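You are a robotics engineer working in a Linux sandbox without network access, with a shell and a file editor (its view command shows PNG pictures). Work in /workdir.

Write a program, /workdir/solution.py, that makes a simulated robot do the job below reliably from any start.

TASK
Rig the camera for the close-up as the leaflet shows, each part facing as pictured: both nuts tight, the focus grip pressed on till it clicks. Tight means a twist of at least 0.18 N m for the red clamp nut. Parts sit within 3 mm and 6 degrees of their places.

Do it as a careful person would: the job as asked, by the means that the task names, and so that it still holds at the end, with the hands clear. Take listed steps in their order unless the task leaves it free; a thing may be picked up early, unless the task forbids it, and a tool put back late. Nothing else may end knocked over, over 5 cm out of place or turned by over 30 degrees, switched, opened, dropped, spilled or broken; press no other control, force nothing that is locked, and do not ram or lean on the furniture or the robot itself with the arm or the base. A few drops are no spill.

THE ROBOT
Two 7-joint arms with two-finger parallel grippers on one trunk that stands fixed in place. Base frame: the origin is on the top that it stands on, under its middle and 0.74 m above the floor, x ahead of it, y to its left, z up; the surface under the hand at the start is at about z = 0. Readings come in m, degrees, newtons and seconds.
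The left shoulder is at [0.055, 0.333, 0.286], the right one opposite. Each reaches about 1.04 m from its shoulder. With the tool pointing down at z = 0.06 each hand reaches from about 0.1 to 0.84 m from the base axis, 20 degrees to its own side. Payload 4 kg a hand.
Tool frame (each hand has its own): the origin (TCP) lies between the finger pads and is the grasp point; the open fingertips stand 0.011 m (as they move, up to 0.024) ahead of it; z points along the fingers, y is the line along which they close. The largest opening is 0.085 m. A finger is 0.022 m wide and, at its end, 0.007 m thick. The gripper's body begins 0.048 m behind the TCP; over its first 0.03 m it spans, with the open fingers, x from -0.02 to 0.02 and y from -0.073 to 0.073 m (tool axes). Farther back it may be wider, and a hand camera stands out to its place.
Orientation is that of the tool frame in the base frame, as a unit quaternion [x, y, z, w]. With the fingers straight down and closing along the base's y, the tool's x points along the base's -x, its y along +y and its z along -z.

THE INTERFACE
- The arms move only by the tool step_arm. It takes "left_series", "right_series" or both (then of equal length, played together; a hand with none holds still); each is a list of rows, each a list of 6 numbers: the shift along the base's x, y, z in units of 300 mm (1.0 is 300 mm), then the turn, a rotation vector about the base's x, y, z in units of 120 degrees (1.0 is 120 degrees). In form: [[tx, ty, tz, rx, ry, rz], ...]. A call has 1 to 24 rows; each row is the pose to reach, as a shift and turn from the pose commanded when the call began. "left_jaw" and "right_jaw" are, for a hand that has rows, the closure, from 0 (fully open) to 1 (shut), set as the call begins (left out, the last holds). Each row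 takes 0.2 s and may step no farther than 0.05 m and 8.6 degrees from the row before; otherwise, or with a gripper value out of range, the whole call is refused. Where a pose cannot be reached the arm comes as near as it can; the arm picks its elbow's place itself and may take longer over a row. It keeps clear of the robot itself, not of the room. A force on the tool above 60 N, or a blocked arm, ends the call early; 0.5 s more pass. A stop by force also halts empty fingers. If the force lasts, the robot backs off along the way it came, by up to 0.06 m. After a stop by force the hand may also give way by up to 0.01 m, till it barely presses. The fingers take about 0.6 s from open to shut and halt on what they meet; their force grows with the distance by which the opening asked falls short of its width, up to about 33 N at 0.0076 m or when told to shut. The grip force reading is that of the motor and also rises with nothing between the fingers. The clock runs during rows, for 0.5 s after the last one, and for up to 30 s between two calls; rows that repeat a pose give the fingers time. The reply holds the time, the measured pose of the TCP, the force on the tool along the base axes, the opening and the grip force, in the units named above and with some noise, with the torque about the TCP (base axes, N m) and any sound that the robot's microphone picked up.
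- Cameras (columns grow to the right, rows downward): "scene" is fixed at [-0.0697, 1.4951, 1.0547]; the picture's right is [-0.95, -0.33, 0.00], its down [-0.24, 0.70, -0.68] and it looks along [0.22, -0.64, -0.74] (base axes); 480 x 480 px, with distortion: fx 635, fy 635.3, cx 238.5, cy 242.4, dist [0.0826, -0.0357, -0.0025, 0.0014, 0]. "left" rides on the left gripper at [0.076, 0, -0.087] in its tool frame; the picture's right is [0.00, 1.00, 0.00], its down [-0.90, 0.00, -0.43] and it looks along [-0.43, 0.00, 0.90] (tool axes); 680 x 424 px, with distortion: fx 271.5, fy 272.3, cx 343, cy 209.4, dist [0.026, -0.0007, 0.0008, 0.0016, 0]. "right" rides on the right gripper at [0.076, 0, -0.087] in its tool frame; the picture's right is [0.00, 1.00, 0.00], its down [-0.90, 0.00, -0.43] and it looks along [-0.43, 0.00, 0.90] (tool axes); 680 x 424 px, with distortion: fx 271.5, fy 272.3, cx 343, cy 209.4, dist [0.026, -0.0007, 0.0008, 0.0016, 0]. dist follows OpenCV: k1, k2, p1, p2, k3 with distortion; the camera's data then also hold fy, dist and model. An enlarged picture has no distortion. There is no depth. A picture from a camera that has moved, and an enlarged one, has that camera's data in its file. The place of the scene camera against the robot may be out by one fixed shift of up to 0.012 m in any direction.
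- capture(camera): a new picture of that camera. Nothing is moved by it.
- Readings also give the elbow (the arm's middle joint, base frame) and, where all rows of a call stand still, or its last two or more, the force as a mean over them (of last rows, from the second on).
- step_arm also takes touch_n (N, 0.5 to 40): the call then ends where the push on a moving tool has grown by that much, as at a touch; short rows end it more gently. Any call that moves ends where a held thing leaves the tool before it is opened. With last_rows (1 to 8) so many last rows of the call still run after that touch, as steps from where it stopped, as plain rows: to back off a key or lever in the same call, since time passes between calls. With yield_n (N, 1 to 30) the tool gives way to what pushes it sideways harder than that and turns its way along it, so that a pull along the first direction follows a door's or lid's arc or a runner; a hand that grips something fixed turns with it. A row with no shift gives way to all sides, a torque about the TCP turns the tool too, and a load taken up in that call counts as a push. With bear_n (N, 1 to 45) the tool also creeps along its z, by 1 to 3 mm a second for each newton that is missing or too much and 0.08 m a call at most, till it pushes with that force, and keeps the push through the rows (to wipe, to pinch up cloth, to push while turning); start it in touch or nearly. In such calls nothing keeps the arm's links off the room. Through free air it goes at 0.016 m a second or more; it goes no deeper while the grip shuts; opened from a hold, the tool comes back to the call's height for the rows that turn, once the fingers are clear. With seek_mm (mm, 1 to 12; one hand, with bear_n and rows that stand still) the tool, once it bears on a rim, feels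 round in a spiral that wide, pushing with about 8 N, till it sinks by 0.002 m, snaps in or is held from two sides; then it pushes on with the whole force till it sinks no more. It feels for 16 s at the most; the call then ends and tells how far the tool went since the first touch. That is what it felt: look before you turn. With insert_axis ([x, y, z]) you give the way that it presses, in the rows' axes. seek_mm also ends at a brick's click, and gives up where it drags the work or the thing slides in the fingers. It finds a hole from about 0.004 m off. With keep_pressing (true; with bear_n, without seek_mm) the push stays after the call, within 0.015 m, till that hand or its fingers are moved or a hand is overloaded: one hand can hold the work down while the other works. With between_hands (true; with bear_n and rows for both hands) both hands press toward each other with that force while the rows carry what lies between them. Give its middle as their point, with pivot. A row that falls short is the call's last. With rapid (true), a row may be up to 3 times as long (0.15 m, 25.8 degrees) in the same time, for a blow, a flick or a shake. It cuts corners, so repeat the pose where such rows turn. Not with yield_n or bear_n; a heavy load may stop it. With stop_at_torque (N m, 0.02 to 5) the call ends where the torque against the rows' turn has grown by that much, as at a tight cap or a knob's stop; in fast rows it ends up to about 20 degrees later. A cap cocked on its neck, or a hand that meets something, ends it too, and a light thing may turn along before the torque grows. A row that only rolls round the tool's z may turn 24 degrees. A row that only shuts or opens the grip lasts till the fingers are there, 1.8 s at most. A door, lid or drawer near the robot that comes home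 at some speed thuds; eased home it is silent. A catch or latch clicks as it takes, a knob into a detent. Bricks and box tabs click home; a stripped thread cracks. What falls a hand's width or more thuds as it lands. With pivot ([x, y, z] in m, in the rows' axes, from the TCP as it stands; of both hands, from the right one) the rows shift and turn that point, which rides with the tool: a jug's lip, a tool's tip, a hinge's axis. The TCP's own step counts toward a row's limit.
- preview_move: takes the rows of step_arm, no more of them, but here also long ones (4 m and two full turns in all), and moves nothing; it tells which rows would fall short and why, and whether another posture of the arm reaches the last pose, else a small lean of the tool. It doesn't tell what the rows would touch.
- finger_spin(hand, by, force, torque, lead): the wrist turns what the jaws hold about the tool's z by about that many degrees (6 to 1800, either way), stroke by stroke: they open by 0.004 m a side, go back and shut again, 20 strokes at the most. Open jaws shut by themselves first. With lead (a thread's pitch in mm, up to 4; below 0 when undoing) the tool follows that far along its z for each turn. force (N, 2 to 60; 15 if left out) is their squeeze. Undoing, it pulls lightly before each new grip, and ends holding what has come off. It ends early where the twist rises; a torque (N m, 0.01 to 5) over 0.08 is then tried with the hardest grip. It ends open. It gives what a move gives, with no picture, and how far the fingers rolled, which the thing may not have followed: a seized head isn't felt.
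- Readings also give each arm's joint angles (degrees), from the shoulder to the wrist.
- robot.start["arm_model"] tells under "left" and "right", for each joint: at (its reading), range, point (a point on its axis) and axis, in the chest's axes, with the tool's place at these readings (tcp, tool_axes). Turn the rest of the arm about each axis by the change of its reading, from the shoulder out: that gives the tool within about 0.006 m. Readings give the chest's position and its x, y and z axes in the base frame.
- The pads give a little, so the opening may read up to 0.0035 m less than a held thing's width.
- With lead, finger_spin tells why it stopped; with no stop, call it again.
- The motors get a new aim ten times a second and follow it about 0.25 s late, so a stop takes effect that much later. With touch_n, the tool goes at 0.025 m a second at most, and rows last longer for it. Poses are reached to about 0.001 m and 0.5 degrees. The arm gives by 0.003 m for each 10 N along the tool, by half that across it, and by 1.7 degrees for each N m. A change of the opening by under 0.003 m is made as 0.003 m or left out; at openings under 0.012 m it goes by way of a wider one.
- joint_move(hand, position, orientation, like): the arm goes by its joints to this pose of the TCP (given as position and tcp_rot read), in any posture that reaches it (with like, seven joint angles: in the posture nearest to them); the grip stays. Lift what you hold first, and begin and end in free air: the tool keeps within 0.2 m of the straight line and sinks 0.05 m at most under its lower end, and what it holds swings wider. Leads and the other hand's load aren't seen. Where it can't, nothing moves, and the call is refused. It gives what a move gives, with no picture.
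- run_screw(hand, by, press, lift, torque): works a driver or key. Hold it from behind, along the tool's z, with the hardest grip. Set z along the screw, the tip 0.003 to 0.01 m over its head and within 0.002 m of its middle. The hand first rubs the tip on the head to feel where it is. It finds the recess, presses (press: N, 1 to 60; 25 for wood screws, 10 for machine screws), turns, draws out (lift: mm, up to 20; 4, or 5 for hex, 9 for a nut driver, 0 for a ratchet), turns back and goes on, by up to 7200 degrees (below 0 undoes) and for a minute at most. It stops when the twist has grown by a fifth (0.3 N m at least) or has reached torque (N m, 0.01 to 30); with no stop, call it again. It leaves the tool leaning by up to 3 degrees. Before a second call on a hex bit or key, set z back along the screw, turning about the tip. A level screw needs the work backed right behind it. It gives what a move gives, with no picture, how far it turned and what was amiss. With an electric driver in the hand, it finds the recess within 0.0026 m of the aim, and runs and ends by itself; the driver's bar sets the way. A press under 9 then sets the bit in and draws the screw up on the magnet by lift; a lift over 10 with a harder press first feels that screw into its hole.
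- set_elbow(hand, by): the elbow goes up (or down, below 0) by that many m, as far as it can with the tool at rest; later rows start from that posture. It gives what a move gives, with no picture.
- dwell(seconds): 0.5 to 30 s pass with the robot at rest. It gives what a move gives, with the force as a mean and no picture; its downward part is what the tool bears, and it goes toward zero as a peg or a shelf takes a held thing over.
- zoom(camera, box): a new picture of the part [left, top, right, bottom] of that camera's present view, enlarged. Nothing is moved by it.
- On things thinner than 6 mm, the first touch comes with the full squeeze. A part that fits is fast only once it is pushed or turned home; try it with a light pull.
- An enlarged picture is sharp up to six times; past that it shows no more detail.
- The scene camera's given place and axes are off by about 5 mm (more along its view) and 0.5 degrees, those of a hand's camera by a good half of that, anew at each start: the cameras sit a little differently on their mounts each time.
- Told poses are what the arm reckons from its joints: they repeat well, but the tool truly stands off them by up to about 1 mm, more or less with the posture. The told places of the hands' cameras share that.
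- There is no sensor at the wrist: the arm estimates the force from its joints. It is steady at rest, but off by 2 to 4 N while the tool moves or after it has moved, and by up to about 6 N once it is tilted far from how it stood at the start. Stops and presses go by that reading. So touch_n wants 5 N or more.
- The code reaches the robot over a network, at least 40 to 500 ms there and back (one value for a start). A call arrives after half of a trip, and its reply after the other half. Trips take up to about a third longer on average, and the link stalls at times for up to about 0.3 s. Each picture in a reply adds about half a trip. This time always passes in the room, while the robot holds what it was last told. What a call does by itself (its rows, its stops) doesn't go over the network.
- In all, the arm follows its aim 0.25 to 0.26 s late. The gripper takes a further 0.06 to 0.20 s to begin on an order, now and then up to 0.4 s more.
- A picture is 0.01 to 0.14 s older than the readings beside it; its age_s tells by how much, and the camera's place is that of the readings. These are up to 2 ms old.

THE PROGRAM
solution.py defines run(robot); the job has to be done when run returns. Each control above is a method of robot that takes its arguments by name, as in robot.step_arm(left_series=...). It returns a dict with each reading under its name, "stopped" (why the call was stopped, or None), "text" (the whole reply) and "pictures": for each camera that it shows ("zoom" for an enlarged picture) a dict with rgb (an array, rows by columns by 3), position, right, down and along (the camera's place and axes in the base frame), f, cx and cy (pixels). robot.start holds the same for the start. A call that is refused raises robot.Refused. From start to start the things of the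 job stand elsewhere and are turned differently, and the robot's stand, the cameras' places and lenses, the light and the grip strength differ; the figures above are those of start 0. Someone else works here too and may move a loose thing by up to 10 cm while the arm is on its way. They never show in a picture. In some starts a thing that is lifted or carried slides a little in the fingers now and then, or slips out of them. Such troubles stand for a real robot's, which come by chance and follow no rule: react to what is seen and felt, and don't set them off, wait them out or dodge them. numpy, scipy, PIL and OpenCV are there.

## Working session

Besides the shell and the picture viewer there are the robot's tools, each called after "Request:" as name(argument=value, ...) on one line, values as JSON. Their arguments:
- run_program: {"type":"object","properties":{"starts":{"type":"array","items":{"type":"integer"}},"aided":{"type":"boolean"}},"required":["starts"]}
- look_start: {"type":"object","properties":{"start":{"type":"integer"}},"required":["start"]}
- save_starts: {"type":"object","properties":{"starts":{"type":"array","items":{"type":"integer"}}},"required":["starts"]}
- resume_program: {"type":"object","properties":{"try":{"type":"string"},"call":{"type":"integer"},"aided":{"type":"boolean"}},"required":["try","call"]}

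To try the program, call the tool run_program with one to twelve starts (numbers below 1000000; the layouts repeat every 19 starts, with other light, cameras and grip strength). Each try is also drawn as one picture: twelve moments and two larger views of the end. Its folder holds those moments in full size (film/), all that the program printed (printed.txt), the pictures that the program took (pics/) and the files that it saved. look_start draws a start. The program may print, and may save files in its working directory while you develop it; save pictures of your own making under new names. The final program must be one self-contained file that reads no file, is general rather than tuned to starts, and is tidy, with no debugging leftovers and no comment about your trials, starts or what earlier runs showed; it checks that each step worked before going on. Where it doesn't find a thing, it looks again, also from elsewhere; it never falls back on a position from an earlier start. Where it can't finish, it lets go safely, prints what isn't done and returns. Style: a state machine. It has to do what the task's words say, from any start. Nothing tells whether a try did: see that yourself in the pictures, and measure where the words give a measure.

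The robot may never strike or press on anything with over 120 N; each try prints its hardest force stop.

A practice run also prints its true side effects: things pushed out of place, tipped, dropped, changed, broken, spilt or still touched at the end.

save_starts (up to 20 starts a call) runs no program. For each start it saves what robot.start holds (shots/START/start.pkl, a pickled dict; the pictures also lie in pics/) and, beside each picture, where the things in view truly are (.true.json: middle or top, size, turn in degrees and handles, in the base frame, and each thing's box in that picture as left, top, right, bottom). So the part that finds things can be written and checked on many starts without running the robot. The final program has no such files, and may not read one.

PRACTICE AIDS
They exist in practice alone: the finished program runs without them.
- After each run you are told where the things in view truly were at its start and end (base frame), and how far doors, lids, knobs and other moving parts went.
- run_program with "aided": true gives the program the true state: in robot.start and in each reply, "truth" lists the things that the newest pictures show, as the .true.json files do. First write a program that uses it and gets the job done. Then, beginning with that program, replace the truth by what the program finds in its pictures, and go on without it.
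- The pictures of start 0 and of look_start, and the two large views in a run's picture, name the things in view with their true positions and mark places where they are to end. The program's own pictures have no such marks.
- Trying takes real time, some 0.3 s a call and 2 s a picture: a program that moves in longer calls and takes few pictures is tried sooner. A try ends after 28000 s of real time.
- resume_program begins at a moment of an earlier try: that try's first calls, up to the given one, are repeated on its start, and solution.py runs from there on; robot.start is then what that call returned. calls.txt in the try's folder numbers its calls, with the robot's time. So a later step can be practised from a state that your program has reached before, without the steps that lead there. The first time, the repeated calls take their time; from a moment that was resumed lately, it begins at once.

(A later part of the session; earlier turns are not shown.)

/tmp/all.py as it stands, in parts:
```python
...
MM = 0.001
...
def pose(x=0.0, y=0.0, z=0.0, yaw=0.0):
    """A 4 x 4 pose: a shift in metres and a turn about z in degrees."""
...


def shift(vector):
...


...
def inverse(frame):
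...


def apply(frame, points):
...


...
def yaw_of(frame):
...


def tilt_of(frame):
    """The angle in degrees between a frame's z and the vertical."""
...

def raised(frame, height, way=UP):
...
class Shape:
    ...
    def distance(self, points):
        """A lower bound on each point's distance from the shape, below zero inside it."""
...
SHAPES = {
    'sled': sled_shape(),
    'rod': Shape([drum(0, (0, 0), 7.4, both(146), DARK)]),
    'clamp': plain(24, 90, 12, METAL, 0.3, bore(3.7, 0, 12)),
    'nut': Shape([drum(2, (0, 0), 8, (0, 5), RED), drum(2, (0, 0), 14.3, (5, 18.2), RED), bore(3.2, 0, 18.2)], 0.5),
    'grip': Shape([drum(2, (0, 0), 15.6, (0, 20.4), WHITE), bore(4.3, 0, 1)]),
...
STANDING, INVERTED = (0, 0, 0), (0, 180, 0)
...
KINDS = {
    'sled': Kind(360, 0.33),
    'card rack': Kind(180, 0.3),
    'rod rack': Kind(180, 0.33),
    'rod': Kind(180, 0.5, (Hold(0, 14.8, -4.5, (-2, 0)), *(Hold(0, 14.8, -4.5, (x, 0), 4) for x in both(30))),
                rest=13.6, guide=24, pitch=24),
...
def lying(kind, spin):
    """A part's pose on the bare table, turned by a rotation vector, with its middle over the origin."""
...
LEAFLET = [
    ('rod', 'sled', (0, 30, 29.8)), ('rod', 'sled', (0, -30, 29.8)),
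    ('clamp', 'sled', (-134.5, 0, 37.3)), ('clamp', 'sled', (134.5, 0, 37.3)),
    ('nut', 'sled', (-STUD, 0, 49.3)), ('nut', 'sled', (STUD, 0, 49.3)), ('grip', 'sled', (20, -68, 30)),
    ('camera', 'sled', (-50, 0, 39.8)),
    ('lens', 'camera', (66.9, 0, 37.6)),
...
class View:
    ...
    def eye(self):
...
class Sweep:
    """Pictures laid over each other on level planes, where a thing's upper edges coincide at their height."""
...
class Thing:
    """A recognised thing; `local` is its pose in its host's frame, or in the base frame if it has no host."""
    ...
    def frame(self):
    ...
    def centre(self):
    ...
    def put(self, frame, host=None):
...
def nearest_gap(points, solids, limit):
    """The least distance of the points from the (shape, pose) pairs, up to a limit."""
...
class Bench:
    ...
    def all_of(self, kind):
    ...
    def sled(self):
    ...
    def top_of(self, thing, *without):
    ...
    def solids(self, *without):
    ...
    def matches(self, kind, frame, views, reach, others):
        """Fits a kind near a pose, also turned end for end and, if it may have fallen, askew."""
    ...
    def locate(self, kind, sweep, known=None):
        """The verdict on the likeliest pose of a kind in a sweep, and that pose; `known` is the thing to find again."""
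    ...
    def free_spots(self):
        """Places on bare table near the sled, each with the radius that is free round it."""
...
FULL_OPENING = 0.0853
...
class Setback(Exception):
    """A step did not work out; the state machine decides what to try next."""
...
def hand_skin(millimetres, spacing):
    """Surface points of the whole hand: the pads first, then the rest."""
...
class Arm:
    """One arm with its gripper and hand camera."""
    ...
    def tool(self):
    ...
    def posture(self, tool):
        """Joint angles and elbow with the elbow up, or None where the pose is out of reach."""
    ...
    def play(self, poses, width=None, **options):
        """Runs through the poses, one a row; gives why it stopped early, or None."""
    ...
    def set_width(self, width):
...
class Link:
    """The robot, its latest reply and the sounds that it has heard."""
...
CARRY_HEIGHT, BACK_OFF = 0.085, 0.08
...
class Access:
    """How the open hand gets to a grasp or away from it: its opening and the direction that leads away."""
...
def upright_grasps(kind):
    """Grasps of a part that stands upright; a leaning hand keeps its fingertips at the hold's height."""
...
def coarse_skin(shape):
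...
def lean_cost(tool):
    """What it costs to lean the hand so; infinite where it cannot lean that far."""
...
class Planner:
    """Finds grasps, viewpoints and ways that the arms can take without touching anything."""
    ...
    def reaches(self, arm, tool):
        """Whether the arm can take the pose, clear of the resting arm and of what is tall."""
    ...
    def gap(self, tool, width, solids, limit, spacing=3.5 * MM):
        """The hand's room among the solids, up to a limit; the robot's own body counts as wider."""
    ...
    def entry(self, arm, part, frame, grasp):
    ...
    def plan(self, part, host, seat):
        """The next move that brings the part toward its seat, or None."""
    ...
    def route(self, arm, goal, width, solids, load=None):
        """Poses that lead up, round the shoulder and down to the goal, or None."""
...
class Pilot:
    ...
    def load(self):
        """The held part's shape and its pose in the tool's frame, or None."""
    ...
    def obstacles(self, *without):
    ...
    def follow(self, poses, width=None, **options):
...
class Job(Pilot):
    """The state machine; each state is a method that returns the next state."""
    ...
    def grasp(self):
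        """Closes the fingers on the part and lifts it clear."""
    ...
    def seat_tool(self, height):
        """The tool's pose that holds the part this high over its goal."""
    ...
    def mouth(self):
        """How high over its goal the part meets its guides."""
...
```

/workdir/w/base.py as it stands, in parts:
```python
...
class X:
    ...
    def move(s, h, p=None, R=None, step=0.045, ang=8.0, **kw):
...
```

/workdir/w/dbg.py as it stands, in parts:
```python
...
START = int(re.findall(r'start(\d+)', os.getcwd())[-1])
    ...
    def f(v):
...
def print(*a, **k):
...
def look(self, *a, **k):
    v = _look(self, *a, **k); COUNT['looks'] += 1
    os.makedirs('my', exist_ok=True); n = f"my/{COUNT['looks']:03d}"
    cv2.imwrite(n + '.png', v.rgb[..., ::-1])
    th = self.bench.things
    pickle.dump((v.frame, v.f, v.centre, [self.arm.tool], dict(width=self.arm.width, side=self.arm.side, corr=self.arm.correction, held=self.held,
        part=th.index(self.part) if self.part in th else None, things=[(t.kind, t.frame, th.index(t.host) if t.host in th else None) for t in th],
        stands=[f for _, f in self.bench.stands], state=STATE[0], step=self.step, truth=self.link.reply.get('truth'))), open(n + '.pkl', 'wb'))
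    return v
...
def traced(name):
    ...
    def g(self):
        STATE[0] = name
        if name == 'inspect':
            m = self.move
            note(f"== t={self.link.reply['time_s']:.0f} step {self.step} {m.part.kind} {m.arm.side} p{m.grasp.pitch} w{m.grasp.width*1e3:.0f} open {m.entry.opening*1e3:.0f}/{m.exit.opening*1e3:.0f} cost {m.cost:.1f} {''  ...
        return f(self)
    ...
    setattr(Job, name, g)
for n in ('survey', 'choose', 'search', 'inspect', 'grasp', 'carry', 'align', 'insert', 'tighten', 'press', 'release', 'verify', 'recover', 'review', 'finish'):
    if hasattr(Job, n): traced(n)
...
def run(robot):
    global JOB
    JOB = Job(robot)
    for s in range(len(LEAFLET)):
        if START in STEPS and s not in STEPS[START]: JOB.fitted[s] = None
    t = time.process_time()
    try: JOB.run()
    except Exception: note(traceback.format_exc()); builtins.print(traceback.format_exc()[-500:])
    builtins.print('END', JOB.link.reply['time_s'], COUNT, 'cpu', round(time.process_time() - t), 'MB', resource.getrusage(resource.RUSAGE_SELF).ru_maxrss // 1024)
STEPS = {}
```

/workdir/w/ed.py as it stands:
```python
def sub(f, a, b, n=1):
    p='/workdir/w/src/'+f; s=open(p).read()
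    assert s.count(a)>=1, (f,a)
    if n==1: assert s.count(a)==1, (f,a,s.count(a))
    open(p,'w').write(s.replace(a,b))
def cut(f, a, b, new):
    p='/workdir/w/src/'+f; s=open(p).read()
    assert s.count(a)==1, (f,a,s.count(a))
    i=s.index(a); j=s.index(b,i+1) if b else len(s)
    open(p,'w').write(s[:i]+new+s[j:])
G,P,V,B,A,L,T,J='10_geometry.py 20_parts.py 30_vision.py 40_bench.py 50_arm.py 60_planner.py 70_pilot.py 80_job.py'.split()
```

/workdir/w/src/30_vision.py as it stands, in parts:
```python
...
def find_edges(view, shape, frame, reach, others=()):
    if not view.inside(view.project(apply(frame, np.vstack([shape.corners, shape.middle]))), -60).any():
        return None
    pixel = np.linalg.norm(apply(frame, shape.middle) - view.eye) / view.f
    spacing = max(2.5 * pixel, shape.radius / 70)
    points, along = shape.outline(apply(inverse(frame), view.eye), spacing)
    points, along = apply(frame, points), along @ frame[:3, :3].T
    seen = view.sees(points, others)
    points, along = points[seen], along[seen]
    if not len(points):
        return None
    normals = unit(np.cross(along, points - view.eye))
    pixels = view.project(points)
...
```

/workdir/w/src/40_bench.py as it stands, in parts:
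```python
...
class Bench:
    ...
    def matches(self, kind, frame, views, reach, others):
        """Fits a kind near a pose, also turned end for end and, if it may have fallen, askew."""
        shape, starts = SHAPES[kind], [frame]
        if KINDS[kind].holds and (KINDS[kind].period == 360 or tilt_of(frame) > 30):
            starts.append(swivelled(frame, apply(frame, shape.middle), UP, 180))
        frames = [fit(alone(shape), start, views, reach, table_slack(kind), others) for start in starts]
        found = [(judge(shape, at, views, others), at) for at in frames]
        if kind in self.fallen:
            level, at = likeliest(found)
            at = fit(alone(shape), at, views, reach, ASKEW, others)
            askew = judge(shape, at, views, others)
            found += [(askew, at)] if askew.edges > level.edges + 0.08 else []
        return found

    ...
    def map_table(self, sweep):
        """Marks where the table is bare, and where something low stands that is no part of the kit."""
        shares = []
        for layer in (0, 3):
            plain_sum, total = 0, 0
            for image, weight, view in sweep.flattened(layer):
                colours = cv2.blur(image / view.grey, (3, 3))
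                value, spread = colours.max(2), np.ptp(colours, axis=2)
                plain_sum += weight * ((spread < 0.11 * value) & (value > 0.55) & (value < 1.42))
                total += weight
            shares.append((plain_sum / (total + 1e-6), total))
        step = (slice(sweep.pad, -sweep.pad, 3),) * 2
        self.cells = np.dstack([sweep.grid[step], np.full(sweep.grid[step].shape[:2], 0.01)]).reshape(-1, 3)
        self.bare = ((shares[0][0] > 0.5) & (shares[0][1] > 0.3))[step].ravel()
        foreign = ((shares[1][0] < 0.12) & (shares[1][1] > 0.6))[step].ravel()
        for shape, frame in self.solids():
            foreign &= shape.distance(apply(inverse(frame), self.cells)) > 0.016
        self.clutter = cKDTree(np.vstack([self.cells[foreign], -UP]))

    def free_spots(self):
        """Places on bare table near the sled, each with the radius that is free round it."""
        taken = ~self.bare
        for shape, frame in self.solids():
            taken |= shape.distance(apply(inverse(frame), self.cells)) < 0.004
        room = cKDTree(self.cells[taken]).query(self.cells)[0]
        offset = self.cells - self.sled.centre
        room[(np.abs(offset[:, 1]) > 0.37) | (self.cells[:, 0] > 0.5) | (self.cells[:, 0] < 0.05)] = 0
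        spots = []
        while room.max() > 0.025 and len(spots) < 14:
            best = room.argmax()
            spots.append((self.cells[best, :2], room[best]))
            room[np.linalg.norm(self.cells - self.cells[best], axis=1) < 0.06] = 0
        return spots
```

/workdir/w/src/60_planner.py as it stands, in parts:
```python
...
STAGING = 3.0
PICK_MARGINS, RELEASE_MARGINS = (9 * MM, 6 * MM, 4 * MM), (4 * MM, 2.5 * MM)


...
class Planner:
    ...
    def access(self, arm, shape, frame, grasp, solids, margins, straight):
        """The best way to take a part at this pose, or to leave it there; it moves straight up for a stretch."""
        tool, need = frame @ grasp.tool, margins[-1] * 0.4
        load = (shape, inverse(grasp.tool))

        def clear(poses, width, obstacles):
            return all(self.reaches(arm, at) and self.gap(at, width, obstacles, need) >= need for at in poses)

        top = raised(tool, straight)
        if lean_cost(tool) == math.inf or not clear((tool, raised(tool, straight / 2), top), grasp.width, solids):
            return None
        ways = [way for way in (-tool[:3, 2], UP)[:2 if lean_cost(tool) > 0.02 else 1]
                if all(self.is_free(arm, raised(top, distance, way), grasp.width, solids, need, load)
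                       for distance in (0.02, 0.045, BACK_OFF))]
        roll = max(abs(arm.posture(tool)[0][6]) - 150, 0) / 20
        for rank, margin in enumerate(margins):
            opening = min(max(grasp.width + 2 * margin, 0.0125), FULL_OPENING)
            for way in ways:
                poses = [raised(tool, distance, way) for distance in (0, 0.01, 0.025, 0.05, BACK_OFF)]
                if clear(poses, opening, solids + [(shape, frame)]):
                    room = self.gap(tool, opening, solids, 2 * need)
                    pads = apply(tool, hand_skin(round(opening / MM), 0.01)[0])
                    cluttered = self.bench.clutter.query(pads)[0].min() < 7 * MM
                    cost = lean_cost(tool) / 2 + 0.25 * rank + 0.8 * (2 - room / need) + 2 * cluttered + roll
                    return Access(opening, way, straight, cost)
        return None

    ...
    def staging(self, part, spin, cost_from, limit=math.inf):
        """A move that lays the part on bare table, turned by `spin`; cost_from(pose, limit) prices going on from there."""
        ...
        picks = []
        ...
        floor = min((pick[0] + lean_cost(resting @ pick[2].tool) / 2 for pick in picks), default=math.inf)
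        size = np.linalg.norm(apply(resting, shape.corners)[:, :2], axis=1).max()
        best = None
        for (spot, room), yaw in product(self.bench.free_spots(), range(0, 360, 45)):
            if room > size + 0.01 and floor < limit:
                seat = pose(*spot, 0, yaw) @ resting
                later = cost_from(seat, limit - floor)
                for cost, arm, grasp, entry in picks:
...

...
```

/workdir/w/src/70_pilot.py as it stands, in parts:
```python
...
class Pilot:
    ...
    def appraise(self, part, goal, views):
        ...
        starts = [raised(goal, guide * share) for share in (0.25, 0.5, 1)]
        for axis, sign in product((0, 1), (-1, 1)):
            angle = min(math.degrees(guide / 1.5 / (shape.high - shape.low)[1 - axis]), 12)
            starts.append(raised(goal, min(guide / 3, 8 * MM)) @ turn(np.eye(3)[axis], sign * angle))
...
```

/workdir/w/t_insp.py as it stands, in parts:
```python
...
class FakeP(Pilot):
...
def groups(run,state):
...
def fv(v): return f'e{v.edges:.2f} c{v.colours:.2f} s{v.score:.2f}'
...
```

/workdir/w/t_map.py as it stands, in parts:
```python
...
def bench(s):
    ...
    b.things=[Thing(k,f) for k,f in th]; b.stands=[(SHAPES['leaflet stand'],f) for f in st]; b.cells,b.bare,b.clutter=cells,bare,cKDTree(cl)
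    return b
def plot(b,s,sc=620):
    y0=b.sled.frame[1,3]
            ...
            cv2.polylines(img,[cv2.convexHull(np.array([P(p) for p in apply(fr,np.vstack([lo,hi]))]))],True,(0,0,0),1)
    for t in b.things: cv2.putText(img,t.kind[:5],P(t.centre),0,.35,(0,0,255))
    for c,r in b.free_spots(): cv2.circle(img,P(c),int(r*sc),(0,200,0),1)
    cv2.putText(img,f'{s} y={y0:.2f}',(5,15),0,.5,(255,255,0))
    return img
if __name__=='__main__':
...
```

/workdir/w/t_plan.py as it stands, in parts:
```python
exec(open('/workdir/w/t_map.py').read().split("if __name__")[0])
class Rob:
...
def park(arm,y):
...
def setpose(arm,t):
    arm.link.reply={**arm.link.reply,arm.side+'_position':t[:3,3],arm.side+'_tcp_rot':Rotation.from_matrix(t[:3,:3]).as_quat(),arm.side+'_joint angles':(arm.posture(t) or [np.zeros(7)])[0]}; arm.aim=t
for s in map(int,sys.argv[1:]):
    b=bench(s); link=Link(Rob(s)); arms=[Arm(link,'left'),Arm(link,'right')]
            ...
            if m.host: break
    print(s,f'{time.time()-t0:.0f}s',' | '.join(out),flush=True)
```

View /workdir/w/a.png

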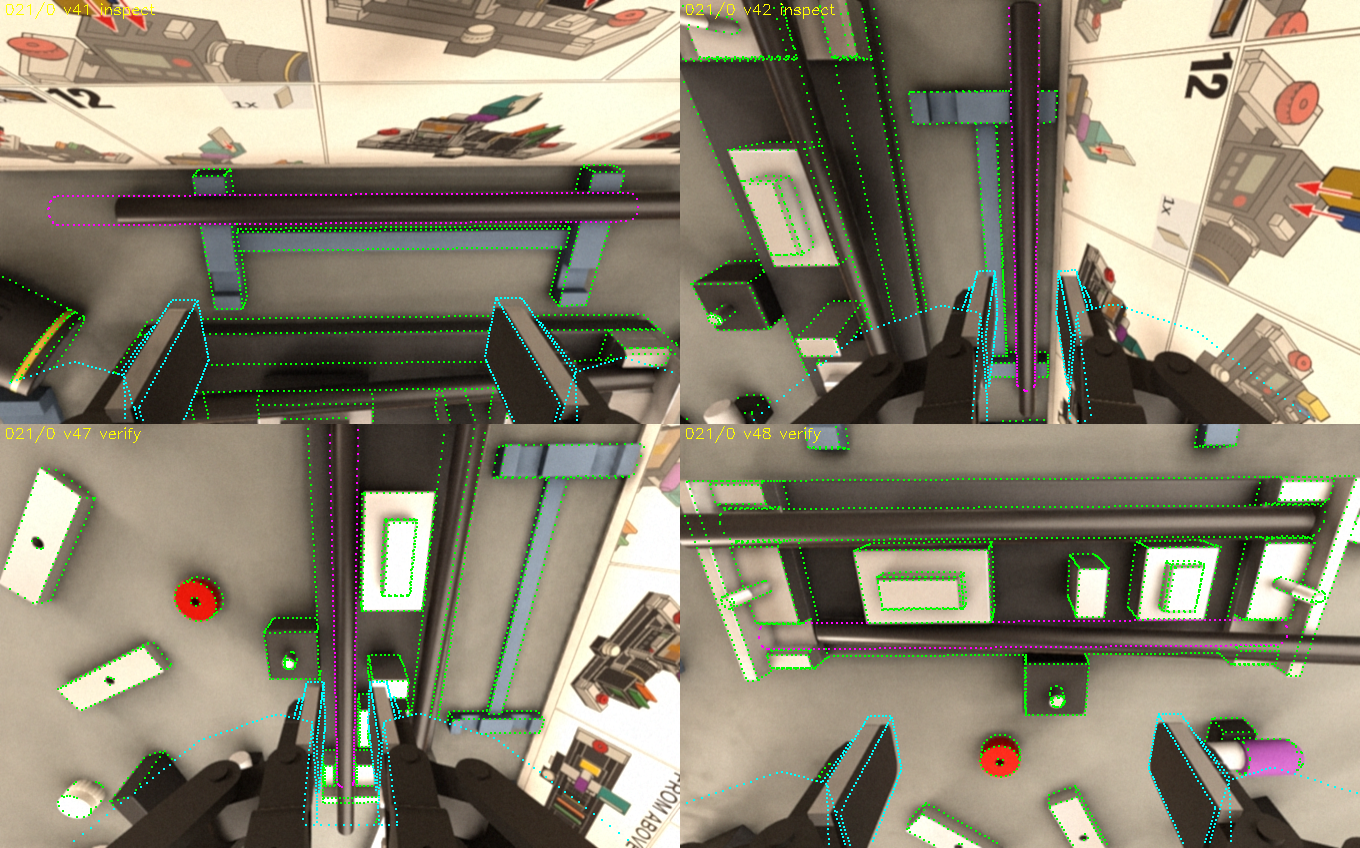

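```bash
cd /workdir; cat > /tmp/e3.py <<'EOF'
exec(open('/workdir/w/ed.py').read())
sub(B,'''        """Fits a kind near a pose, also turned end for end and, if it may have fallen, askew."""
        shape, starts = SHAPES[kind], [frame]
        if KINDS[kind].holds and (KINDS[kind].period == 360 or tilt_of(frame) > 30):
''','''        """Fits a kind near a pose: a rod also slid along, others turned end for end, one that has fallen also askew."""
        shape, starts = SHAPES[kind], [frame]
        if kind == 'rod':
            starts += [frame @ pose(x * MM) for x in (-9, 9, -18, 18, -27, 27, -36, 36)]
        elif KINDS[kind].holds and (KINDS[kind].period == 360 or tilt_of(frame) > 30):
''')
sub(T,"product((0, 1), (-1, 1)):\n            angle","product((1,) if part.kind in ('rod', 'lens') else (0, 1), (-1, 1)):\n            angle")
EOF
python3 /tmp/e3.py
cat > /tmp/t1.py <<'EOF'
exec(open('/workdir/w/t_insp.py').read().split("if __name__=='__main__':\n  for run")[0])
for run in sorted(glob.glob('/workdir/runs/021_*')):
    run=run.split('/')[-1]
    for g in groups(run,'inspect'):
        p=FakeP(g[-1]); part=p.part; b=p.bench
        if part.kind!='rod': continue
        t=time.time(); v1,f1=b.locate(part.kind,Sweep(g,part.centre-.04,part.centre+.04,.16),part)
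        print(run,g[-1].n,fv(v1),round(v1.evidence,3),((inverse(part.frame)@f1)[:3,3]*1e3).round(1),round(time.time()-t,1), [round(v.evidence,3) for v,f in b.matches('rod',f1,g,8*MM,b.solids(part))])
EOF
python3 /tmp/t1.py; python3 w/show.py 021_start1 64 021_start2 50 76 152
```

```text
021_start0 16 e0.87 c0.90 s0.77 0.563 [-0.2 -0.2  0.1] 1.0 [np.float64(0.557), np.float64(0.559), np.float64(0.559), np.float64(0.482), np.float64(0.487), np.float64(0.474), np.float64(0.448), np.float64(0.451), np.float64(0.424)]
021_start0 42 e0.72 c0.86 s0.61 0.397 [-32.9  -0.4   0.2] 1.0 [np.float64(0.419), np.float64(0.42), np.float64(0.412), np.float64(0.397), np.float64(0.364), np.float64(0.392), np.float64(0.321), np.float64(0.389), np.float64(0.312)]
021_start1 17 e0.96 c0.92 s0.86 0.678 [-0.2  0.3 -0.1] 1.1 [np.float64(0.68), np.float64(0.68), np.float64(0.678), np.float64(0.558), np.float64(0.602), np.float64(0.555), np.float64(0.533), np.float64(0.521), np.float64(0.493)]
021_start1 25 e0.93 c0.97 s0.86 0.66 [-0.1  0.5 -0.3] 1.0 [np.float64(0.641), np.float64(0.639), np.float64(0.641), np.float64(0.524), np.float64(0.537), np.float64(0.491), np.float64(0.514), np.float64(0.486), np.float64(0.484)]
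021_start2 16 e0.95 c0.91 s0.85 0.655 [-0.1  0.4 -0.4] 1.0 [np.float64(0.641), np.float64(0.642), np.float64(0.641), np.float64(0.543), np.float64(0.584), np.float64(0.561), np.float64(0.541), np.float64(0.503), np.float64(0.496)]
021_start2 24 e0.94 c0.89 s0.83 0.633 [0.6 0.4 0. ] 0.9 [np.float64(0.633), np.float64(0.541), np.float64(0.633), np.float64(0.546), np.float64(0.529), np.float64(0.522), np.float64(0.507), np.float64(0.515), np.float64(0.486)]
021_start3 17 e0.91 c0.93 s0.83 0.634 [ 0.3  0.8 -0.2] 0.7 [np.float64(0.64), np.float64(0.64), np.float64(0.64), np.float64(0.555), np.float64(0.575), np.float64(0.552), np.float64(0.507), np.float64(0.535), np.float64(0.448)]
021_start3 25 e0.93 c0.88 s0.81 0.631 [ 0.2  0.1 -0.5] 1.0 [np.float64(0.652), np.float64(0.591), np.float64(0.649), np.float64(0.585), np.float64(0.552), np.float64(0.561), np.float64(0.541), np.float64(0.538), np.float64(0.513)]
021_start4 17 e0.96 c0.92 s0.86 0.672 [-0.1  0.3 -0. ] 1.0 [np.float64(0.672), np.float64(0.672), np.float64(0.628), np.float64(0.552), np.float64(0.612), np.float64(0.533), np.float64(0.566), np.float64(0.532), np.float64(0.517)]
021_start4 25 e0.93 c0.91 s0.83 0.621 [ 0.  -0.3 -0.3] 1.0 [np.float64(0.624), np.float64(0.578), np.float64(0.624), np.float64(0.555), np.float64(0.522), np.float64(0.533), np.float64(0.498), np.float64(0.535), np.float64(0.485)]
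021_start5 22 e0.94 c0.93 s0.85 0.652 [-0.2  0.5 -0. ] 0.7 [np.float64(0.652), np.float64(0.652), np.float64(0.652), np.float64(0.56), np.float64(0.577), np.float64(0.544), np.float64(0.529), np.float64(0.518), np.float64(0.476)]
021_start5 30 e0.91 c0.91 s0.81 0.596 [-0.2  0.6 -0.6] 1.0 [np.float64(0.604), np.float64(0.56), np.float64(0.557), np.float64(0.546), np.float64(0.503), np.float64(0.516), np.float64(0.481), np.float64(0.516), np.float64(0.45)]
021_start7 18 e0.95 c0.94 s0.86 0.665 [-0.2  0.8  0.2] 1.0 [np.float64(0.665), np.float64(0.665), np.float64(0.665), np.float64(0.555), np.float64(0.585), np.float64(0.555), np.float64(0.522), np.float64(0.511), np.float64(0.504)]
021_start7 26 e0.94 c0.91 s0.83 0.637 [-0.3  0.9  0.4] 1.0 [np.float64(0.641), np.float64(0.564), np.float64(0.641), np.float64(0.564), np.float64(0.533), np.float64(0.534), np.float64(0.512), np.float64(0.531), np.float64(0.488)]
021_start8 18 e0.95 c0.92 s0.85 0.636 [-0.2  0.8 -0.5] 1.0 [np.float64(0.63), np.float64(0.63), np.float64(0.63), np.float64(0.525), np.float64(0.544), np.float64(0.523), np.float64(0.527), np.float64(0.487), np.float64(0.47)]
021_start8 26 e0.93 c0.90 s0.82 0.623 [ 0.1  0.7 -0.3] 1.0 [np.float64(0.609), np.float64(0.579), np.float64(0.61), np.float64(0.556), np.float64(0.503), np.float64(0.527), np.float64(0.5), np.float64(0.533), np.float64(0.48)]
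```

View /workdir/w/a.png

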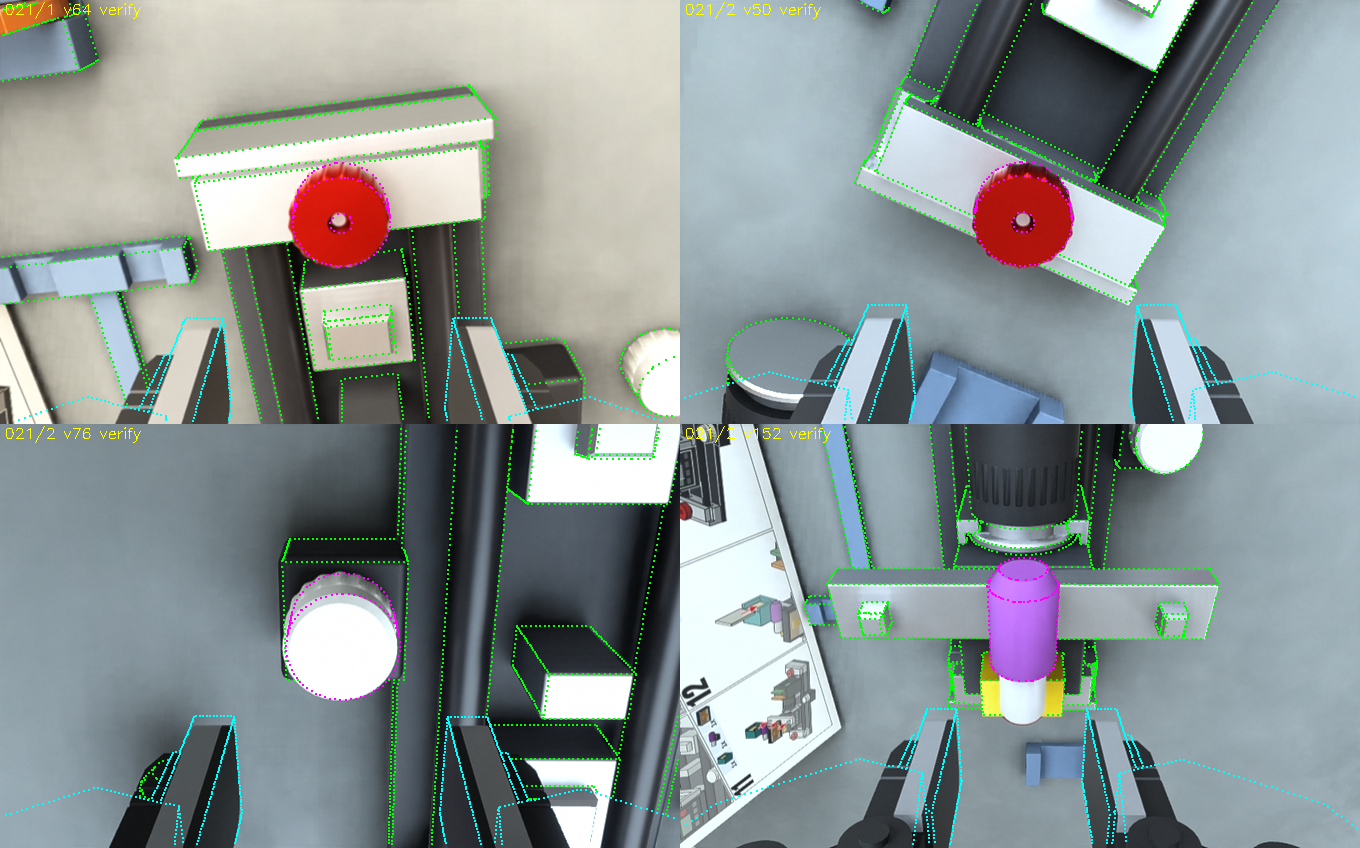

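```bash
cd /workdir; python3 - <<'EOF'
s=open('/workdir/w/dbg.py').read()
s=s.replace("p{m.grasp.pitch}","l{180-tilt_of(m.part.frame@m.grasp.tool):.0f}/{180-tilt_of(m.goal@m.grasp.tool):.0f} tilt {tilt_of(m.part.frame):.0f}/{tilt_of(m.goal):.0f}")
s=s.replace("for n in ('survey', 'choose', 'search', 'inspect', 'grasp', 'carry', 'align', 'insert', 'tighten', 'press', 'release', 'verify', 'recover', 'review', 'finish'):",
"""_carry = Job.carry
def carry(self):
    where = DROPS.get(START, {}).get(self.step)
    if where is not None and self.move.host:
        del DROPS[START][self.step]
        goal = self.seat_tool(max(self.mouth() + 0.02, self.bench.top_of(self.bench.sled, self.part) + 0.015 - self.move.goal[2, 3] - self.part.shape.low[2]))
        poses = self.planner.route(self.arm, goal, self.arm.width, self.obstacles(), self.load())
        n = max(2, int(len(poses) * where))
        self.follow(poses[:n])
        self.arm.play(poses[n:n + 2] or [self.arm.aim], min(self.arm.width + 0.012, FULL_OPENING))
        self.arm.set_width(0)
        raise Setback('TEST DROP of the ' + self.part.kind)
    return _carry(self)
Job.carry = carry
for n in ('survey', 'choose', 'search', 'look_round', 'inspect', 'grasp', 'carry', 'align', 'insert', 'settle', 'retry', 'tighten', 'press', 'release', 'verify', 'examine', 'recover', 'review', 'finish'):""")
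s=s.replace("JOB.fitted[s] = None","JOB.fitted[s] = Thing('nut', np.eye(4))")
s=s.replace("STEPS = {}","STEPS, DROPS = {}, {}")
s=s.replace("pickle.dump((v.frame, v.f, v.centre, [self.arm.tool]","pickle.dump((v.frame, v.f, v.centre, [v.tool]")
s=s.replace("stands=[f for _, f in self.bench.stands],","stands=[f for _, f in self.bench.stands], fallen=set(self.bench.fallen),")
open('/workdir/w/dbg.py','w').write(s)
EOF
cat > w/t_fall.py <<'EOF'
exec(open('/workdir/w/t_plan.py').read().split("for s in map(int")[0])
rng=np.random.default_rng(int(sys.argv[1])); s=int(sys.argv[1]); only=sys.argv[2:]
b=bench(s); link=Link(Rob(s)); arms=[Arm(link,'left'),Arm(link,'right')]
for a in arms: setpose(a,park(a,b.sled.frame[1,3]))
P=Planner(b,arms); done=set()
for kind,hk,at in LEAFLET:
    part=[t for t in b.all_of(kind) if t.host is None][0]; host=b.all_of(hk)[0]; seat=shift(np.array(at)*MM)
    if kind not in done and (not only or kind in only):
        done.add(kind); b.fallen.add(kind); out=[]; t0=time.time()
        for spin in (STANDING,)*(kind in('rod','lens'))+KINDS[kind].falls:
            spots=[sp for sp,r in b.free_spots() if r>min(part.shape.radius,.07)] or [b.free_spots()[0][0]]
            part.put(pose(*spots[rng.integers(len(spots))],0,rng.uniform(0,360))@lying(kind,spin)); seq=[]
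            for rep in range(5):
                m=P.plan(part,host,seat)
                if not m: seq.append('NONE'); break
                seq.append(f"{m.arm.side[0]}{180-tilt_of(part.frame@m.grasp.tool):.0f}/{180-tilt_of(m.goal@m.grasp.tool):.0f}")
                if m.host: break
                part.put(m.goal)
            out.append(f"{spin}: {' '.join(seq)}".replace(', ',','))
        print(kind,f'{time.time()-t0:.0f}s',' | '.join(out),flush=True)
    part.put(host.frame@seat,host)
EOF
(timeout 550 python3 w/t_plan.py 0 3 5 7 9 11 13 15 17 > w/o1.txt 2>&1 &) ; timeout 550 python3 w/t_fall.py 2 > w/o2.txt 2>&1; sleep 1; cat w/o1.txt | cut -c1-400; cat w/o2.txt
```

```text
0 26s rod:NOPLAN(15) | grip:l STAGE l24 w31 c3.9 q-2
3 29s rod:l l0 w15 c1.7 q94 | clamp:l l0 w24 c2.1 q42 | clamp:l l0 w24 c2.1 q51 | grip:l STAGE l24 w31 c3.9 q-1 | lens:r l12 w48 c1.0 q53 | bar:NOPLAN(28) | monitor:l l12 w68 c1.2 q-55
rod 1s (0,0,0): NONE
clamp 1s (0,90,0): NONE
nut 14s (0,90,0): l45/45 l0/0 | (0,180,0): l45/45 l45/45 l0/0
grip 12s (0,90,0): l0/0 l30/60 l0/0 | (0,180,0): NONE
camera 24s (0,90,0): r15/15 l54/36 | (0,-90,0): l30/60 l0/0 | (-90,0,0): NONE | (90,0,0): l45/45 l0/0 | (0,-170,0): l46/45 l54/36
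lens 2s (0,0,0): l0/0 | (0,90,0): l42/48 l0/0 | (0,-90,0): l30/60 l0/0
Traceback (most recent call last):
  File "/workdir/w/t_fall.py", line 7, in <module>
    part=[t for t in b.all_of(kind) if t.host is None][0]; host=b.all_of(hk)[0]; seat=shift(np.array(at)*MM)
         ~~~~~~~~~~~~~~~~~~~~~~~~~~~~~~~~~~~~~~~~~~~~~^^^
IndexError: list index out of range
```

```bash
cd /workdir; cat > /tmp/t2.py <<'EOF'
exec(open('/workdir/w/t_plan.py').read().split("for s in map(int")[0])
for s,kind in((0,'rod'),(3,'bar')):
    b=bench(s); link=Link(Rob(s)); arms=[Arm(link,'left'),Arm(link,'right')]
    for a in arms: setpose(a,park(a,b.sled.frame[1,3]))
    P=Planner(b,arms)
    print(s,[f[:3,3] for _,f in b.stands], b.sled.frame[:3,3])
    for part in b.all_of(kind):
        print(kind,part.frame[:3,3],yaw_of(part.frame))
        sol=b.solids(part)
        for g in upright_grasps(kind):
            t=part.frame@g.tool
            if 180-tilt_of(t)>13: continue
            op=g.width+.008
            pads,rest=(apply(t,p) for p in hand_skin(round(op/MM),3.5*MM))
            worst=min(((nearest_gap(np.vstack([pads,rest]),[so],.05),[k for k,v in SHAPES.items() if v is so[0]][0]) for so in sol))
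            print('  ',(g.tool[:3,3]*1e3).round(),round(180-tilt_of(t)),[P.reaches(a,t) for a in arms],[a.posture(t) is not None for a in arms],round(P.gap(t,op,sol,.02)*1e3,1),round(worst[0]*1e3,1),worst[1],[bool(P.entry(a,part,part.frame,g)) for a in arms])
EOF
python3 /tmp/t2.py 2>&1 | head -60; cat w/o1.txt | cut -c1-300
```

```text
0 [array([0.516, 0.66 , 0.   ]), array([ 0.516, -0.02 ,  0.   ])] [ 0.369  0.661 -0.   ]
rod [0.452 0.66  0.013] 90.07847995560493
   [-2.  0. 21.] 0 [True, False] [True, False] 4.7 4.7 rod rack [True, False]
   [ 0.  0. 22.] 12 [True, False] [True, False] 4.7 4.7 rod rack [True, False]
   [-4.  0. 22.] 12 [True, False] [True, False] 4.7 4.7 rod rack [True, False]
   [-2.  0. 21.] 0 [True, False] [True, False] 4.7 4.7 rod rack [True, False]
   [-4.  0. 22.] 12 [True, False] [True, False] 4.7 4.7 rod rack [True, False]
   [ 0. -0. 22.] 12 [True, False] [True, False] 4.7 4.7 rod rack [True, False]
   [-30.   0.  21.] 0 [True, False] [True, False] 4.7 4.7 rod rack [True, False]
   [-28.   0.  22.] 12 [True, False] [True, False] 4.7 4.7 rod rack [True, False]
   [-32.   0.  22.] 12 [True, False] [True, False] 4.7 4.7 rod rack [True, False]
   [-30.   0.  21.] 0 [True, False] [True, False] 4.7 4.7 rod rack [True, False]
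   [-32.   0.  22.] 12 [True, False] [True, False] 4.7 4.7 rod rack [True, False]
   [-28.  -0.  22.] 12 [True, False] [True, False] 4.7 4.7 rod rack [True, False]
   [30.  0. 21.] 0 [True, False] [True, False] 4.7 4.7 rod rack [True, False]
   [32.  0. 22.] 12 [True, False] [True, False] 4.7 4.7 rod rack [True, False]
   [28.  0. 22.] 12 [True, False] [True, False] 4.7 4.7 rod rack [True, False]
   [30.  0. 21.] 0 [True, False] [True, False] 4.7 4.7 rod rack [True, False]
   [28.  0. 22.] 12 [True, False] [True, False] 4.7 4.7 rod rack [True, False]
   [32. -0. 22.] 12 [True, False] [True, False] 4.7 4.7 rod rack [True, False]
rod [0.5   0.661 0.014] 91.98206478088606
   [-2.  0. 21.] 0 [True, False] [True, False] 1.1 2.4 leaflet stand [False, False]
   [ 0.  0. 22.] 12 [True, False] [True, False] 1.0 2.9 leaflet stand [False, False]
   [-4.  0. 22.] 12 [True, False] [True, False] -0.1 1.9 leaflet stand [False, False]
   [-2.  0. 21.] 0 [True, False] [True, False] 1.0 2.4 leaflet stand [False, False]
   [-4.  0. 22.] 12 [True, False] [True, False] -0.5 1.5 leaflet stand [False, False]
   [ 0. -0. 22.] 12 [True, False] [True, False] 1.2 2.9 leaflet stand [False, False]
   [-30.   0.  21.] 0 [True, False] [True, False] 0.3 1.6 leaflet stand [False, False]
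   [-28.   0.  22.] 12 [True, False] [True, False] 0.2 2.1 leaflet stand [False, False]
   [-32.   0.  22.] 12 [True, False] [True, False] -0.9 1.1 leaflet stand [False, False]
   [-30.   0.  21.] 0 [True, False] [True, False] 0.2 1.6 leaflet stand [False, False]
   [-32.   0.  22.] 12 [True, False] [True, False] -1.4 0.6 leaflet stand [False, False]
   [-28.  -0.  22.] 12 [True, False] [True, False] 0.4 2.1 leaflet stand [False, False]
   [30.  0. 21.] 0 [True, False] [True, False] 2.1 3.3 leaflet stand [True, False]
   [32.  0. 22.] 12 [True, False] [True, False] 1.9 3.9 leaflet stand [True, False]
   [28.  0. 22.] 12 [True, False] [True, False] 0.8 2.8 leaflet stand [False, False]
   [30.  0. 21.] 0 [True, False] [True, False] 2.0 3.3 leaflet stand [True, False]
   [28.  0. 22.] 12 [True, False] [True, False] 0.4 2.4 leaflet stand [False, False]
   [32. -0. 22.] 12 [True, False] [True, False] 2.2 3.9 leaflet stand [True, False]
3 [array([0.516, 0.36 , 0.   ]), array([ 0.516, -0.32 , -0.   ])] [ 0.371  0.36  -0.   ]
bar [ 0.205  0.278 -0.   ] 16.28693966760515
   [ 0. 27. 28.] 0 [False, False] [False, True] 11.1 21.1 column [False, False]
   [ 0. 29. 29.] 12 [False, False] [False, True] 1.5 11.5 column [False, False]
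   [-0. 25. 29.] 12 [False, True] [False, True] 20.0 32.6 sled [False, True]
   [ 0. 27. 28.] 0 [False, False] [False, True] 6.4 16.4 column [False, False]
   [-0. 25. 29.] 12 [False, True] [False, True] 6.4 16.4 column [False, True]
   [ 0. 29. 29.] 12 [False, False] [False, True] 1.5 11.5 column [False, False]
   [  0. -27.  28.] 0 [False, True] [False, True] 20.0 35.2 sled [False, True]
   [  0. -25.  29.] 12 [False, False] [False, True] 20.0 31.9 sled [False, False]
   [ -0. -29.  29.] 12 [False, True] [False, True] 20.0 29.8 floodlight [False, True]
   [  0. -27.  28.] 0 [False, True] [False, True] 9.4 19.4 column [False, True]
   [ -0. -29.  29.] 12 [False, True] [False, True] 20.0 33.8 column [False, True]
   [  0. -25.  29.] 12 [False, False] [False, True] 6.5 16.5 column [False, False]
0 26s rod:NOPLAN(15) | grip:l STAGE l24 w31 c3.9 q-2
3 29s rod:l l0 w15 c1.7 q94 | clamp:l l0 w24 c2.1 q42 | clamp:l l0 w24 c2.1 q51 | grip:l STAGE l24 w31 c3.9 q-1 | lens:r l12 w48 c1.0 q53 | bar:NOPLAN(28) | monitor:l l12 w68 c1.2 q-55
```

```bash
cd /workdir; pkill -f t_plan; cat > /tmp/e4.py <<'EOF'
exec(open('/workdir/w/ed.py').read())
cut(B,"    def free_spots(self)",None,'''    def free_spots(self, part):
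        """The roomiest places on bare table near the sled, and a search tree of the places that are taken."""
        taken = ~self.bare | (np.abs(self.cells[:, 1] - self.sled.centre[1]) > 0.39)
        for shape, frame in self.solids(part):
            taken |= shape.distance(apply(inverse(frame), self.cells)) < 0.004
        tree = cKDTree(self.cells[taken, :2])
        room = tree.query(self.cells[:, :2])[0] * (self.cells[:, 0] > 0.05) * (self.cells[:, 0] < 0.5)
        spots = []
        while room.max() > 0.025 and len(spots) < 16:
            spots.append(self.cells[room.argmax(), :2])
            room[np.linalg.norm(self.cells[:, :2] - spots[-1], axis=1) < 0.06] = 0
        return spots, tree
''')
sub(B,'''        for shape, frame in self.solids():
            foreign &= shape.distance(apply(inverse(frame), self.cells)) > 0.016
''','''        for shape, frame in self.solids():
            foreign &= shape.distance(apply(inverse(frame), self.cells)) > 0.016
        for thing in self.things:
            if KINDS[thing.kind].holds:
                self.bare |= thing.shape.distance(apply(inverse(thing.frame), self.cells)) < 0.02
''')
sub(B,'"""Marks where the table is bare, and where something low stands that is no part of the kit."""','"""Marks where the table is bare but for the parts, and where something low stands that is no part of the kit."""')
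sub(L,'''        size = np.linalg.norm(apply(resting, shape.corners)[:, :2], axis=1).max()
        best = None
        for (spot, room), yaw in product(self.bench.free_spots(), range(0, 360, 45)):
            if room > size + 0.01 and floor < limit:
                seat = pose(*spot, 0, yaw) @ resting
''','''        best, (spots, taken) = None, self.bench.free_spots(part)
        for spot, yaw in product(spots, range(0, 360, 45)):
            seat = pose(*spot, 0, yaw) @ resting
            if floor < limit and taken.query(apply(seat, coarse_skin(shape))[:, :2])[0].min() > 0.016:
''')
sub(L,"PICK_MARGINS, RELEASE_MARGINS = (9 * MM, 6 * MM, 4 * MM), (4 * MM, 2.5 * MM)\n",
"""# Openings to try: the margin on each side of the part (mm), the room that the hand needs (mm), and the cost.
PICK_MARGINS = ((9, 1.6, 0.0), (6, 1.6, 0.25), (4, 1.6, 0.5), (2.5, 1.0, 3.0))
RELEASE_MARGINS = ((4, 1.0, 0.0), (2.5, 1.0, 0.25))
""")
sub(L,'''        tool, need = frame @ grasp.tool, margins[-1] * 0.4
        load = (shape, inverse(grasp.tool))

        def clear(poses, width, obstacles):
''','''        tool, load = frame @ grasp.tool, (shape, inverse(grasp.tool))

        def clear(poses, width, obstacles, need=MM):
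''')
sub(L,"grasp.width, solids, need, load)\n                       for distance","grasp.width, solids, MM, load)\n                       for distance")
cut(L,"        for rank, margin in enumerate(margins):","        return None\n\n    def entry",'''        for margin, need, cost in margins:
            opening = min(max(grasp.width + 2 * margin * MM, 0.0125), FULL_OPENING)
            for way in ways:
                poses = [raised(tool, distance, way) for distance in (0, 0.01, 0.025, 0.05, BACK_OFF)]
                if clear(poses, opening, solids + [(shape, frame)], need * MM):
                    tightness = 2 - self.gap(tool, opening, solids, 2 * need * MM) / (need * MM)
                    pads = apply(tool, hand_skin(round(opening / MM), 0.01)[0])
                    cluttered = self.bench.clutter.query(pads)[0].min() < 7 * MM
                    return Access(opening, way, straight, cost + lean_cost(tool) / 2 + 0.8 * tightness + 2 * cluttered + roll)
''')
EOF
python3 /tmp/e4.py; sed -i 's/^    for c,r in b.free_spots().*$/    for c in b.free_spots(None)[0]: cv2.circle(img,P(c),8,(0,200,0),1)/' w/t_map.py
python3 - <<'EOF'
s=open('/workdir/w/t_map.py').read()
s=s.replace("    return b\ndef plot","    for t in b.things:\n        if KINDS[t.kind].holds: b.bare=b.bare|(t.shape.distance(apply(inverse(t.frame),b.cells))<.02)\n    return b\ndef plot")
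open('/workdir/w/t_map.py','w').write(s)
s=open('/workdir/w/t_fall.py').read()
s=s.replace("""            spots=[sp for sp,r in b.free_spots() if r>min(part.shape.radius,.07)] or [b.free_spots()[0][0]]
            part.put(pose(*spots[rng.integers(len(spots))],0,rng.uniform(0,360))@lying(kind,spin)); seq=[]
""","""            for _ in range(500):
                fr=pose(rng.uniform(.1,.42),b.sled.centre[1]+rng.uniform(-.3,.3),0,rng.uniform(0,360))@lying(kind,spin)
                if nearest_gap(apply(fr,coarse_skin(part.shape)),b.solids(part),.008)>=.008: break
            part.put(fr); seq=[]
""").replace("    part=[t for t in b.all_of(kind) if t.host is None][0];","    if not [t for t in b.all_of(kind) if t.host is None]: continue\n    part=[t for t in b.all_of(kind) if t.host is None][0];").replace("b.fallen.add(kind);","b.fallen={kind};")
open('/workdir/w/t_fall.py','w').write(s)
EOF
(timeout 560 python3 w/t_plan.py 0 1 2 3 4 5 6 7 8 9 10 11 12 13 14 15 16 17 18 > w/o1.txt 2>&1 &) ; timeout 560 python3 w/t_fall.py 4 > w/o2.txt 2>&1; cat w/o1.txt | cut -c1-300; cat w/o2.txt
```

```text
0 18s rod:l l0 w15 c3.5 q125 | grip:l STAGE l24 w31 c3.9 q-2
1 27s clamp:r l0 w24 c1.0 q-142 | camera:l l24 w70 c2.9 q-1
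2 24s nut:l STAGE l12 w29 c3.4 q149 | grip:l STAGE l12 w31 c3.2 q22 | cartridge:MISSING | battery:l STAGE l0 w21 c3.5 q-82
3 30s rod:l l0 w15 c1.7 q94 | clamp:l l0 w24 c2.1 q42 | clamp:l l0 w24 c2.1 q51 | grip:l STAGE l24 w31 c3.9 q-1 | lens:r l12 w48 c1.0 q53 | bar:r STAGE l0 w26 c4.0 q31
4 32s clamp:r l0 w24 c0.9 q-28 | nut:r l0 w29 c0.9 q44 | lens:r l12 w48 c1.0 q13 | floodlight:l l24 w37 c2.9 q-88
5 36s rod:l l0 w15 c1.4 q58 | clamp:r l0 w24 c0.9 q-102 | nut:l STAGE l24 w29 c3.9 q3 | battery:MISSING | monitor:l l12 w68 c1.2 q-50
6 38s clamp:r STAGE l0 w24 c3.6 q75 | clamp:l STAGE l24 w24 c5.0 q2 | nut:r STAGE l12 w29 c3.6 q113 | nut:r STAGE l24 w29 c4.4 q-88 | bar:r STAGE l24 w26 c4.9 q-111
rod 1s (0,0,0): NONE
clamp 1s (0,90,0): NONE
nut 10s (0,90,0): NONE | (0,180,0): NONE
grip 17s (0,90,0): l0/0 l45/45 l0/0 | (0,180,0): NONE
camera 41s (0,90,0): l54/36 | (0,-90,0): l30/60 l12/12 | (-90,0,0): r45/45 l12/12 | (90,0,0): l30/30 l54/36 | (0,-170,0): l46/45 r45/45 l12/12
lens 17s (0,0,0): r0/0 | (0,90,0): r0/0 r42/48 l12/12 | (0,-90,0): l0/0 l54/36
cartridge 6s (0,90,0): l0/0 l45/45
battery 6s (0,90,0): r45/45 l0/0 | (-90,0,0): l45/45 l12/12
hood 27s (0,90,0): l45/45 l0/0 | (-90,0,0): r42/48 l12/12 | (0,180,0): r30/60 r54/36
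orange 6s (0,90,0): l0/0 l60/30
green 5s (0,90,0): r0/0 r45/45
bar 2s (0,90,0): NONE | (0,180,0): NONE
microphone 4s (-90,0,0): l30/60 l0/0 | (90,0,0): l30/60 l0/0 | (0,44,0): l4/48 l12/12 | (0,-48,0): l24/24
floodlight 33s (0,90,0): r15/15 r42/48 l0/0 | (0,-90,0): l0/0 l30/60 l0/0 | (-90,0,0): l54/36 | (90,0,0): r45/45 l12/12 | (0,180,0): l45/45 l30/60 l0/0
monitor 50s (0,90,0): r30/30 l30/60 l0/0 | (0,-90,0): l54/36 | (-90,0,0): r30/60 l0/0 | (90,0,0): l15/15 l30/60 l0/0 | (0,180,0): l45/45 l30/60 l0/0
diffuser 2s (0,90,0): l60/30
```

```bash
cd /workdir; for s in 7 9 11; do timeout 200 python3 w/t_fall.py $s rod nut grip 2>&1 | tail -4; done; cat w/o1.txt | cut -c1-300 | tail -n +8
```

```text
rod 1s (0,0,0): NONE
nut 18s (0,90,0): r30/60 l0/0 | (0,180,0): l45/45 l30/60 l0/0
grip 38s (0,90,0): l0/0 l45/45 l0/0 | (0,180,0): l45/45 l45/45 l0/0
rod 2s (0,0,0): l12/12 l12/12
nut 10s (0,90,0): l45/45 l0/0 | (0,180,0): NONE
grip 33s (0,90,0): l15/15 l30/60 l0/0 | (0,180,0): r45/45 l30/60 l0/0
rod 1s (0,0,0): r12/12
nut 13s (0,90,0): l0/0 l45/45 l0/0 | (0,180,0): NONE
grip 23s (0,90,0): r0/0 r45/45 r0/0 | (0,180,0): l30/60 l30/60 r0/0
7 30s clamp:r l0 w24 c0.9 q-136 | nut:r STAGE l12 w29 c3.8 q-39 | camera:l l36 w58 c1.9 q2 | bar:r l12 w26 c1.4 q-12
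8 40s clamp:r l0 w24 c0.9 q-22 | nut:r STAGE l0 w29 c3.5 q104 NOROUTE1 | nut:r STAGE l24 w29 c4.4 q-85 | grip:r STAGE l12 w31 c3.6 q-95 | camera:l l36 w58 c1.9 q6 | microphone:l l36 w24 c2.4 q-10
9 30s rod:l l0 w15 c1.2 q58
10 36s rod:NOPLAN(30) | clamp:r l0 w24 c0.9 q-51 | nut:r l0 w29 c0.9 q108 | grip:r STAGE l12 w31 c3.6 q-43 | bar:l l12 w26 c1.0 q-83
```

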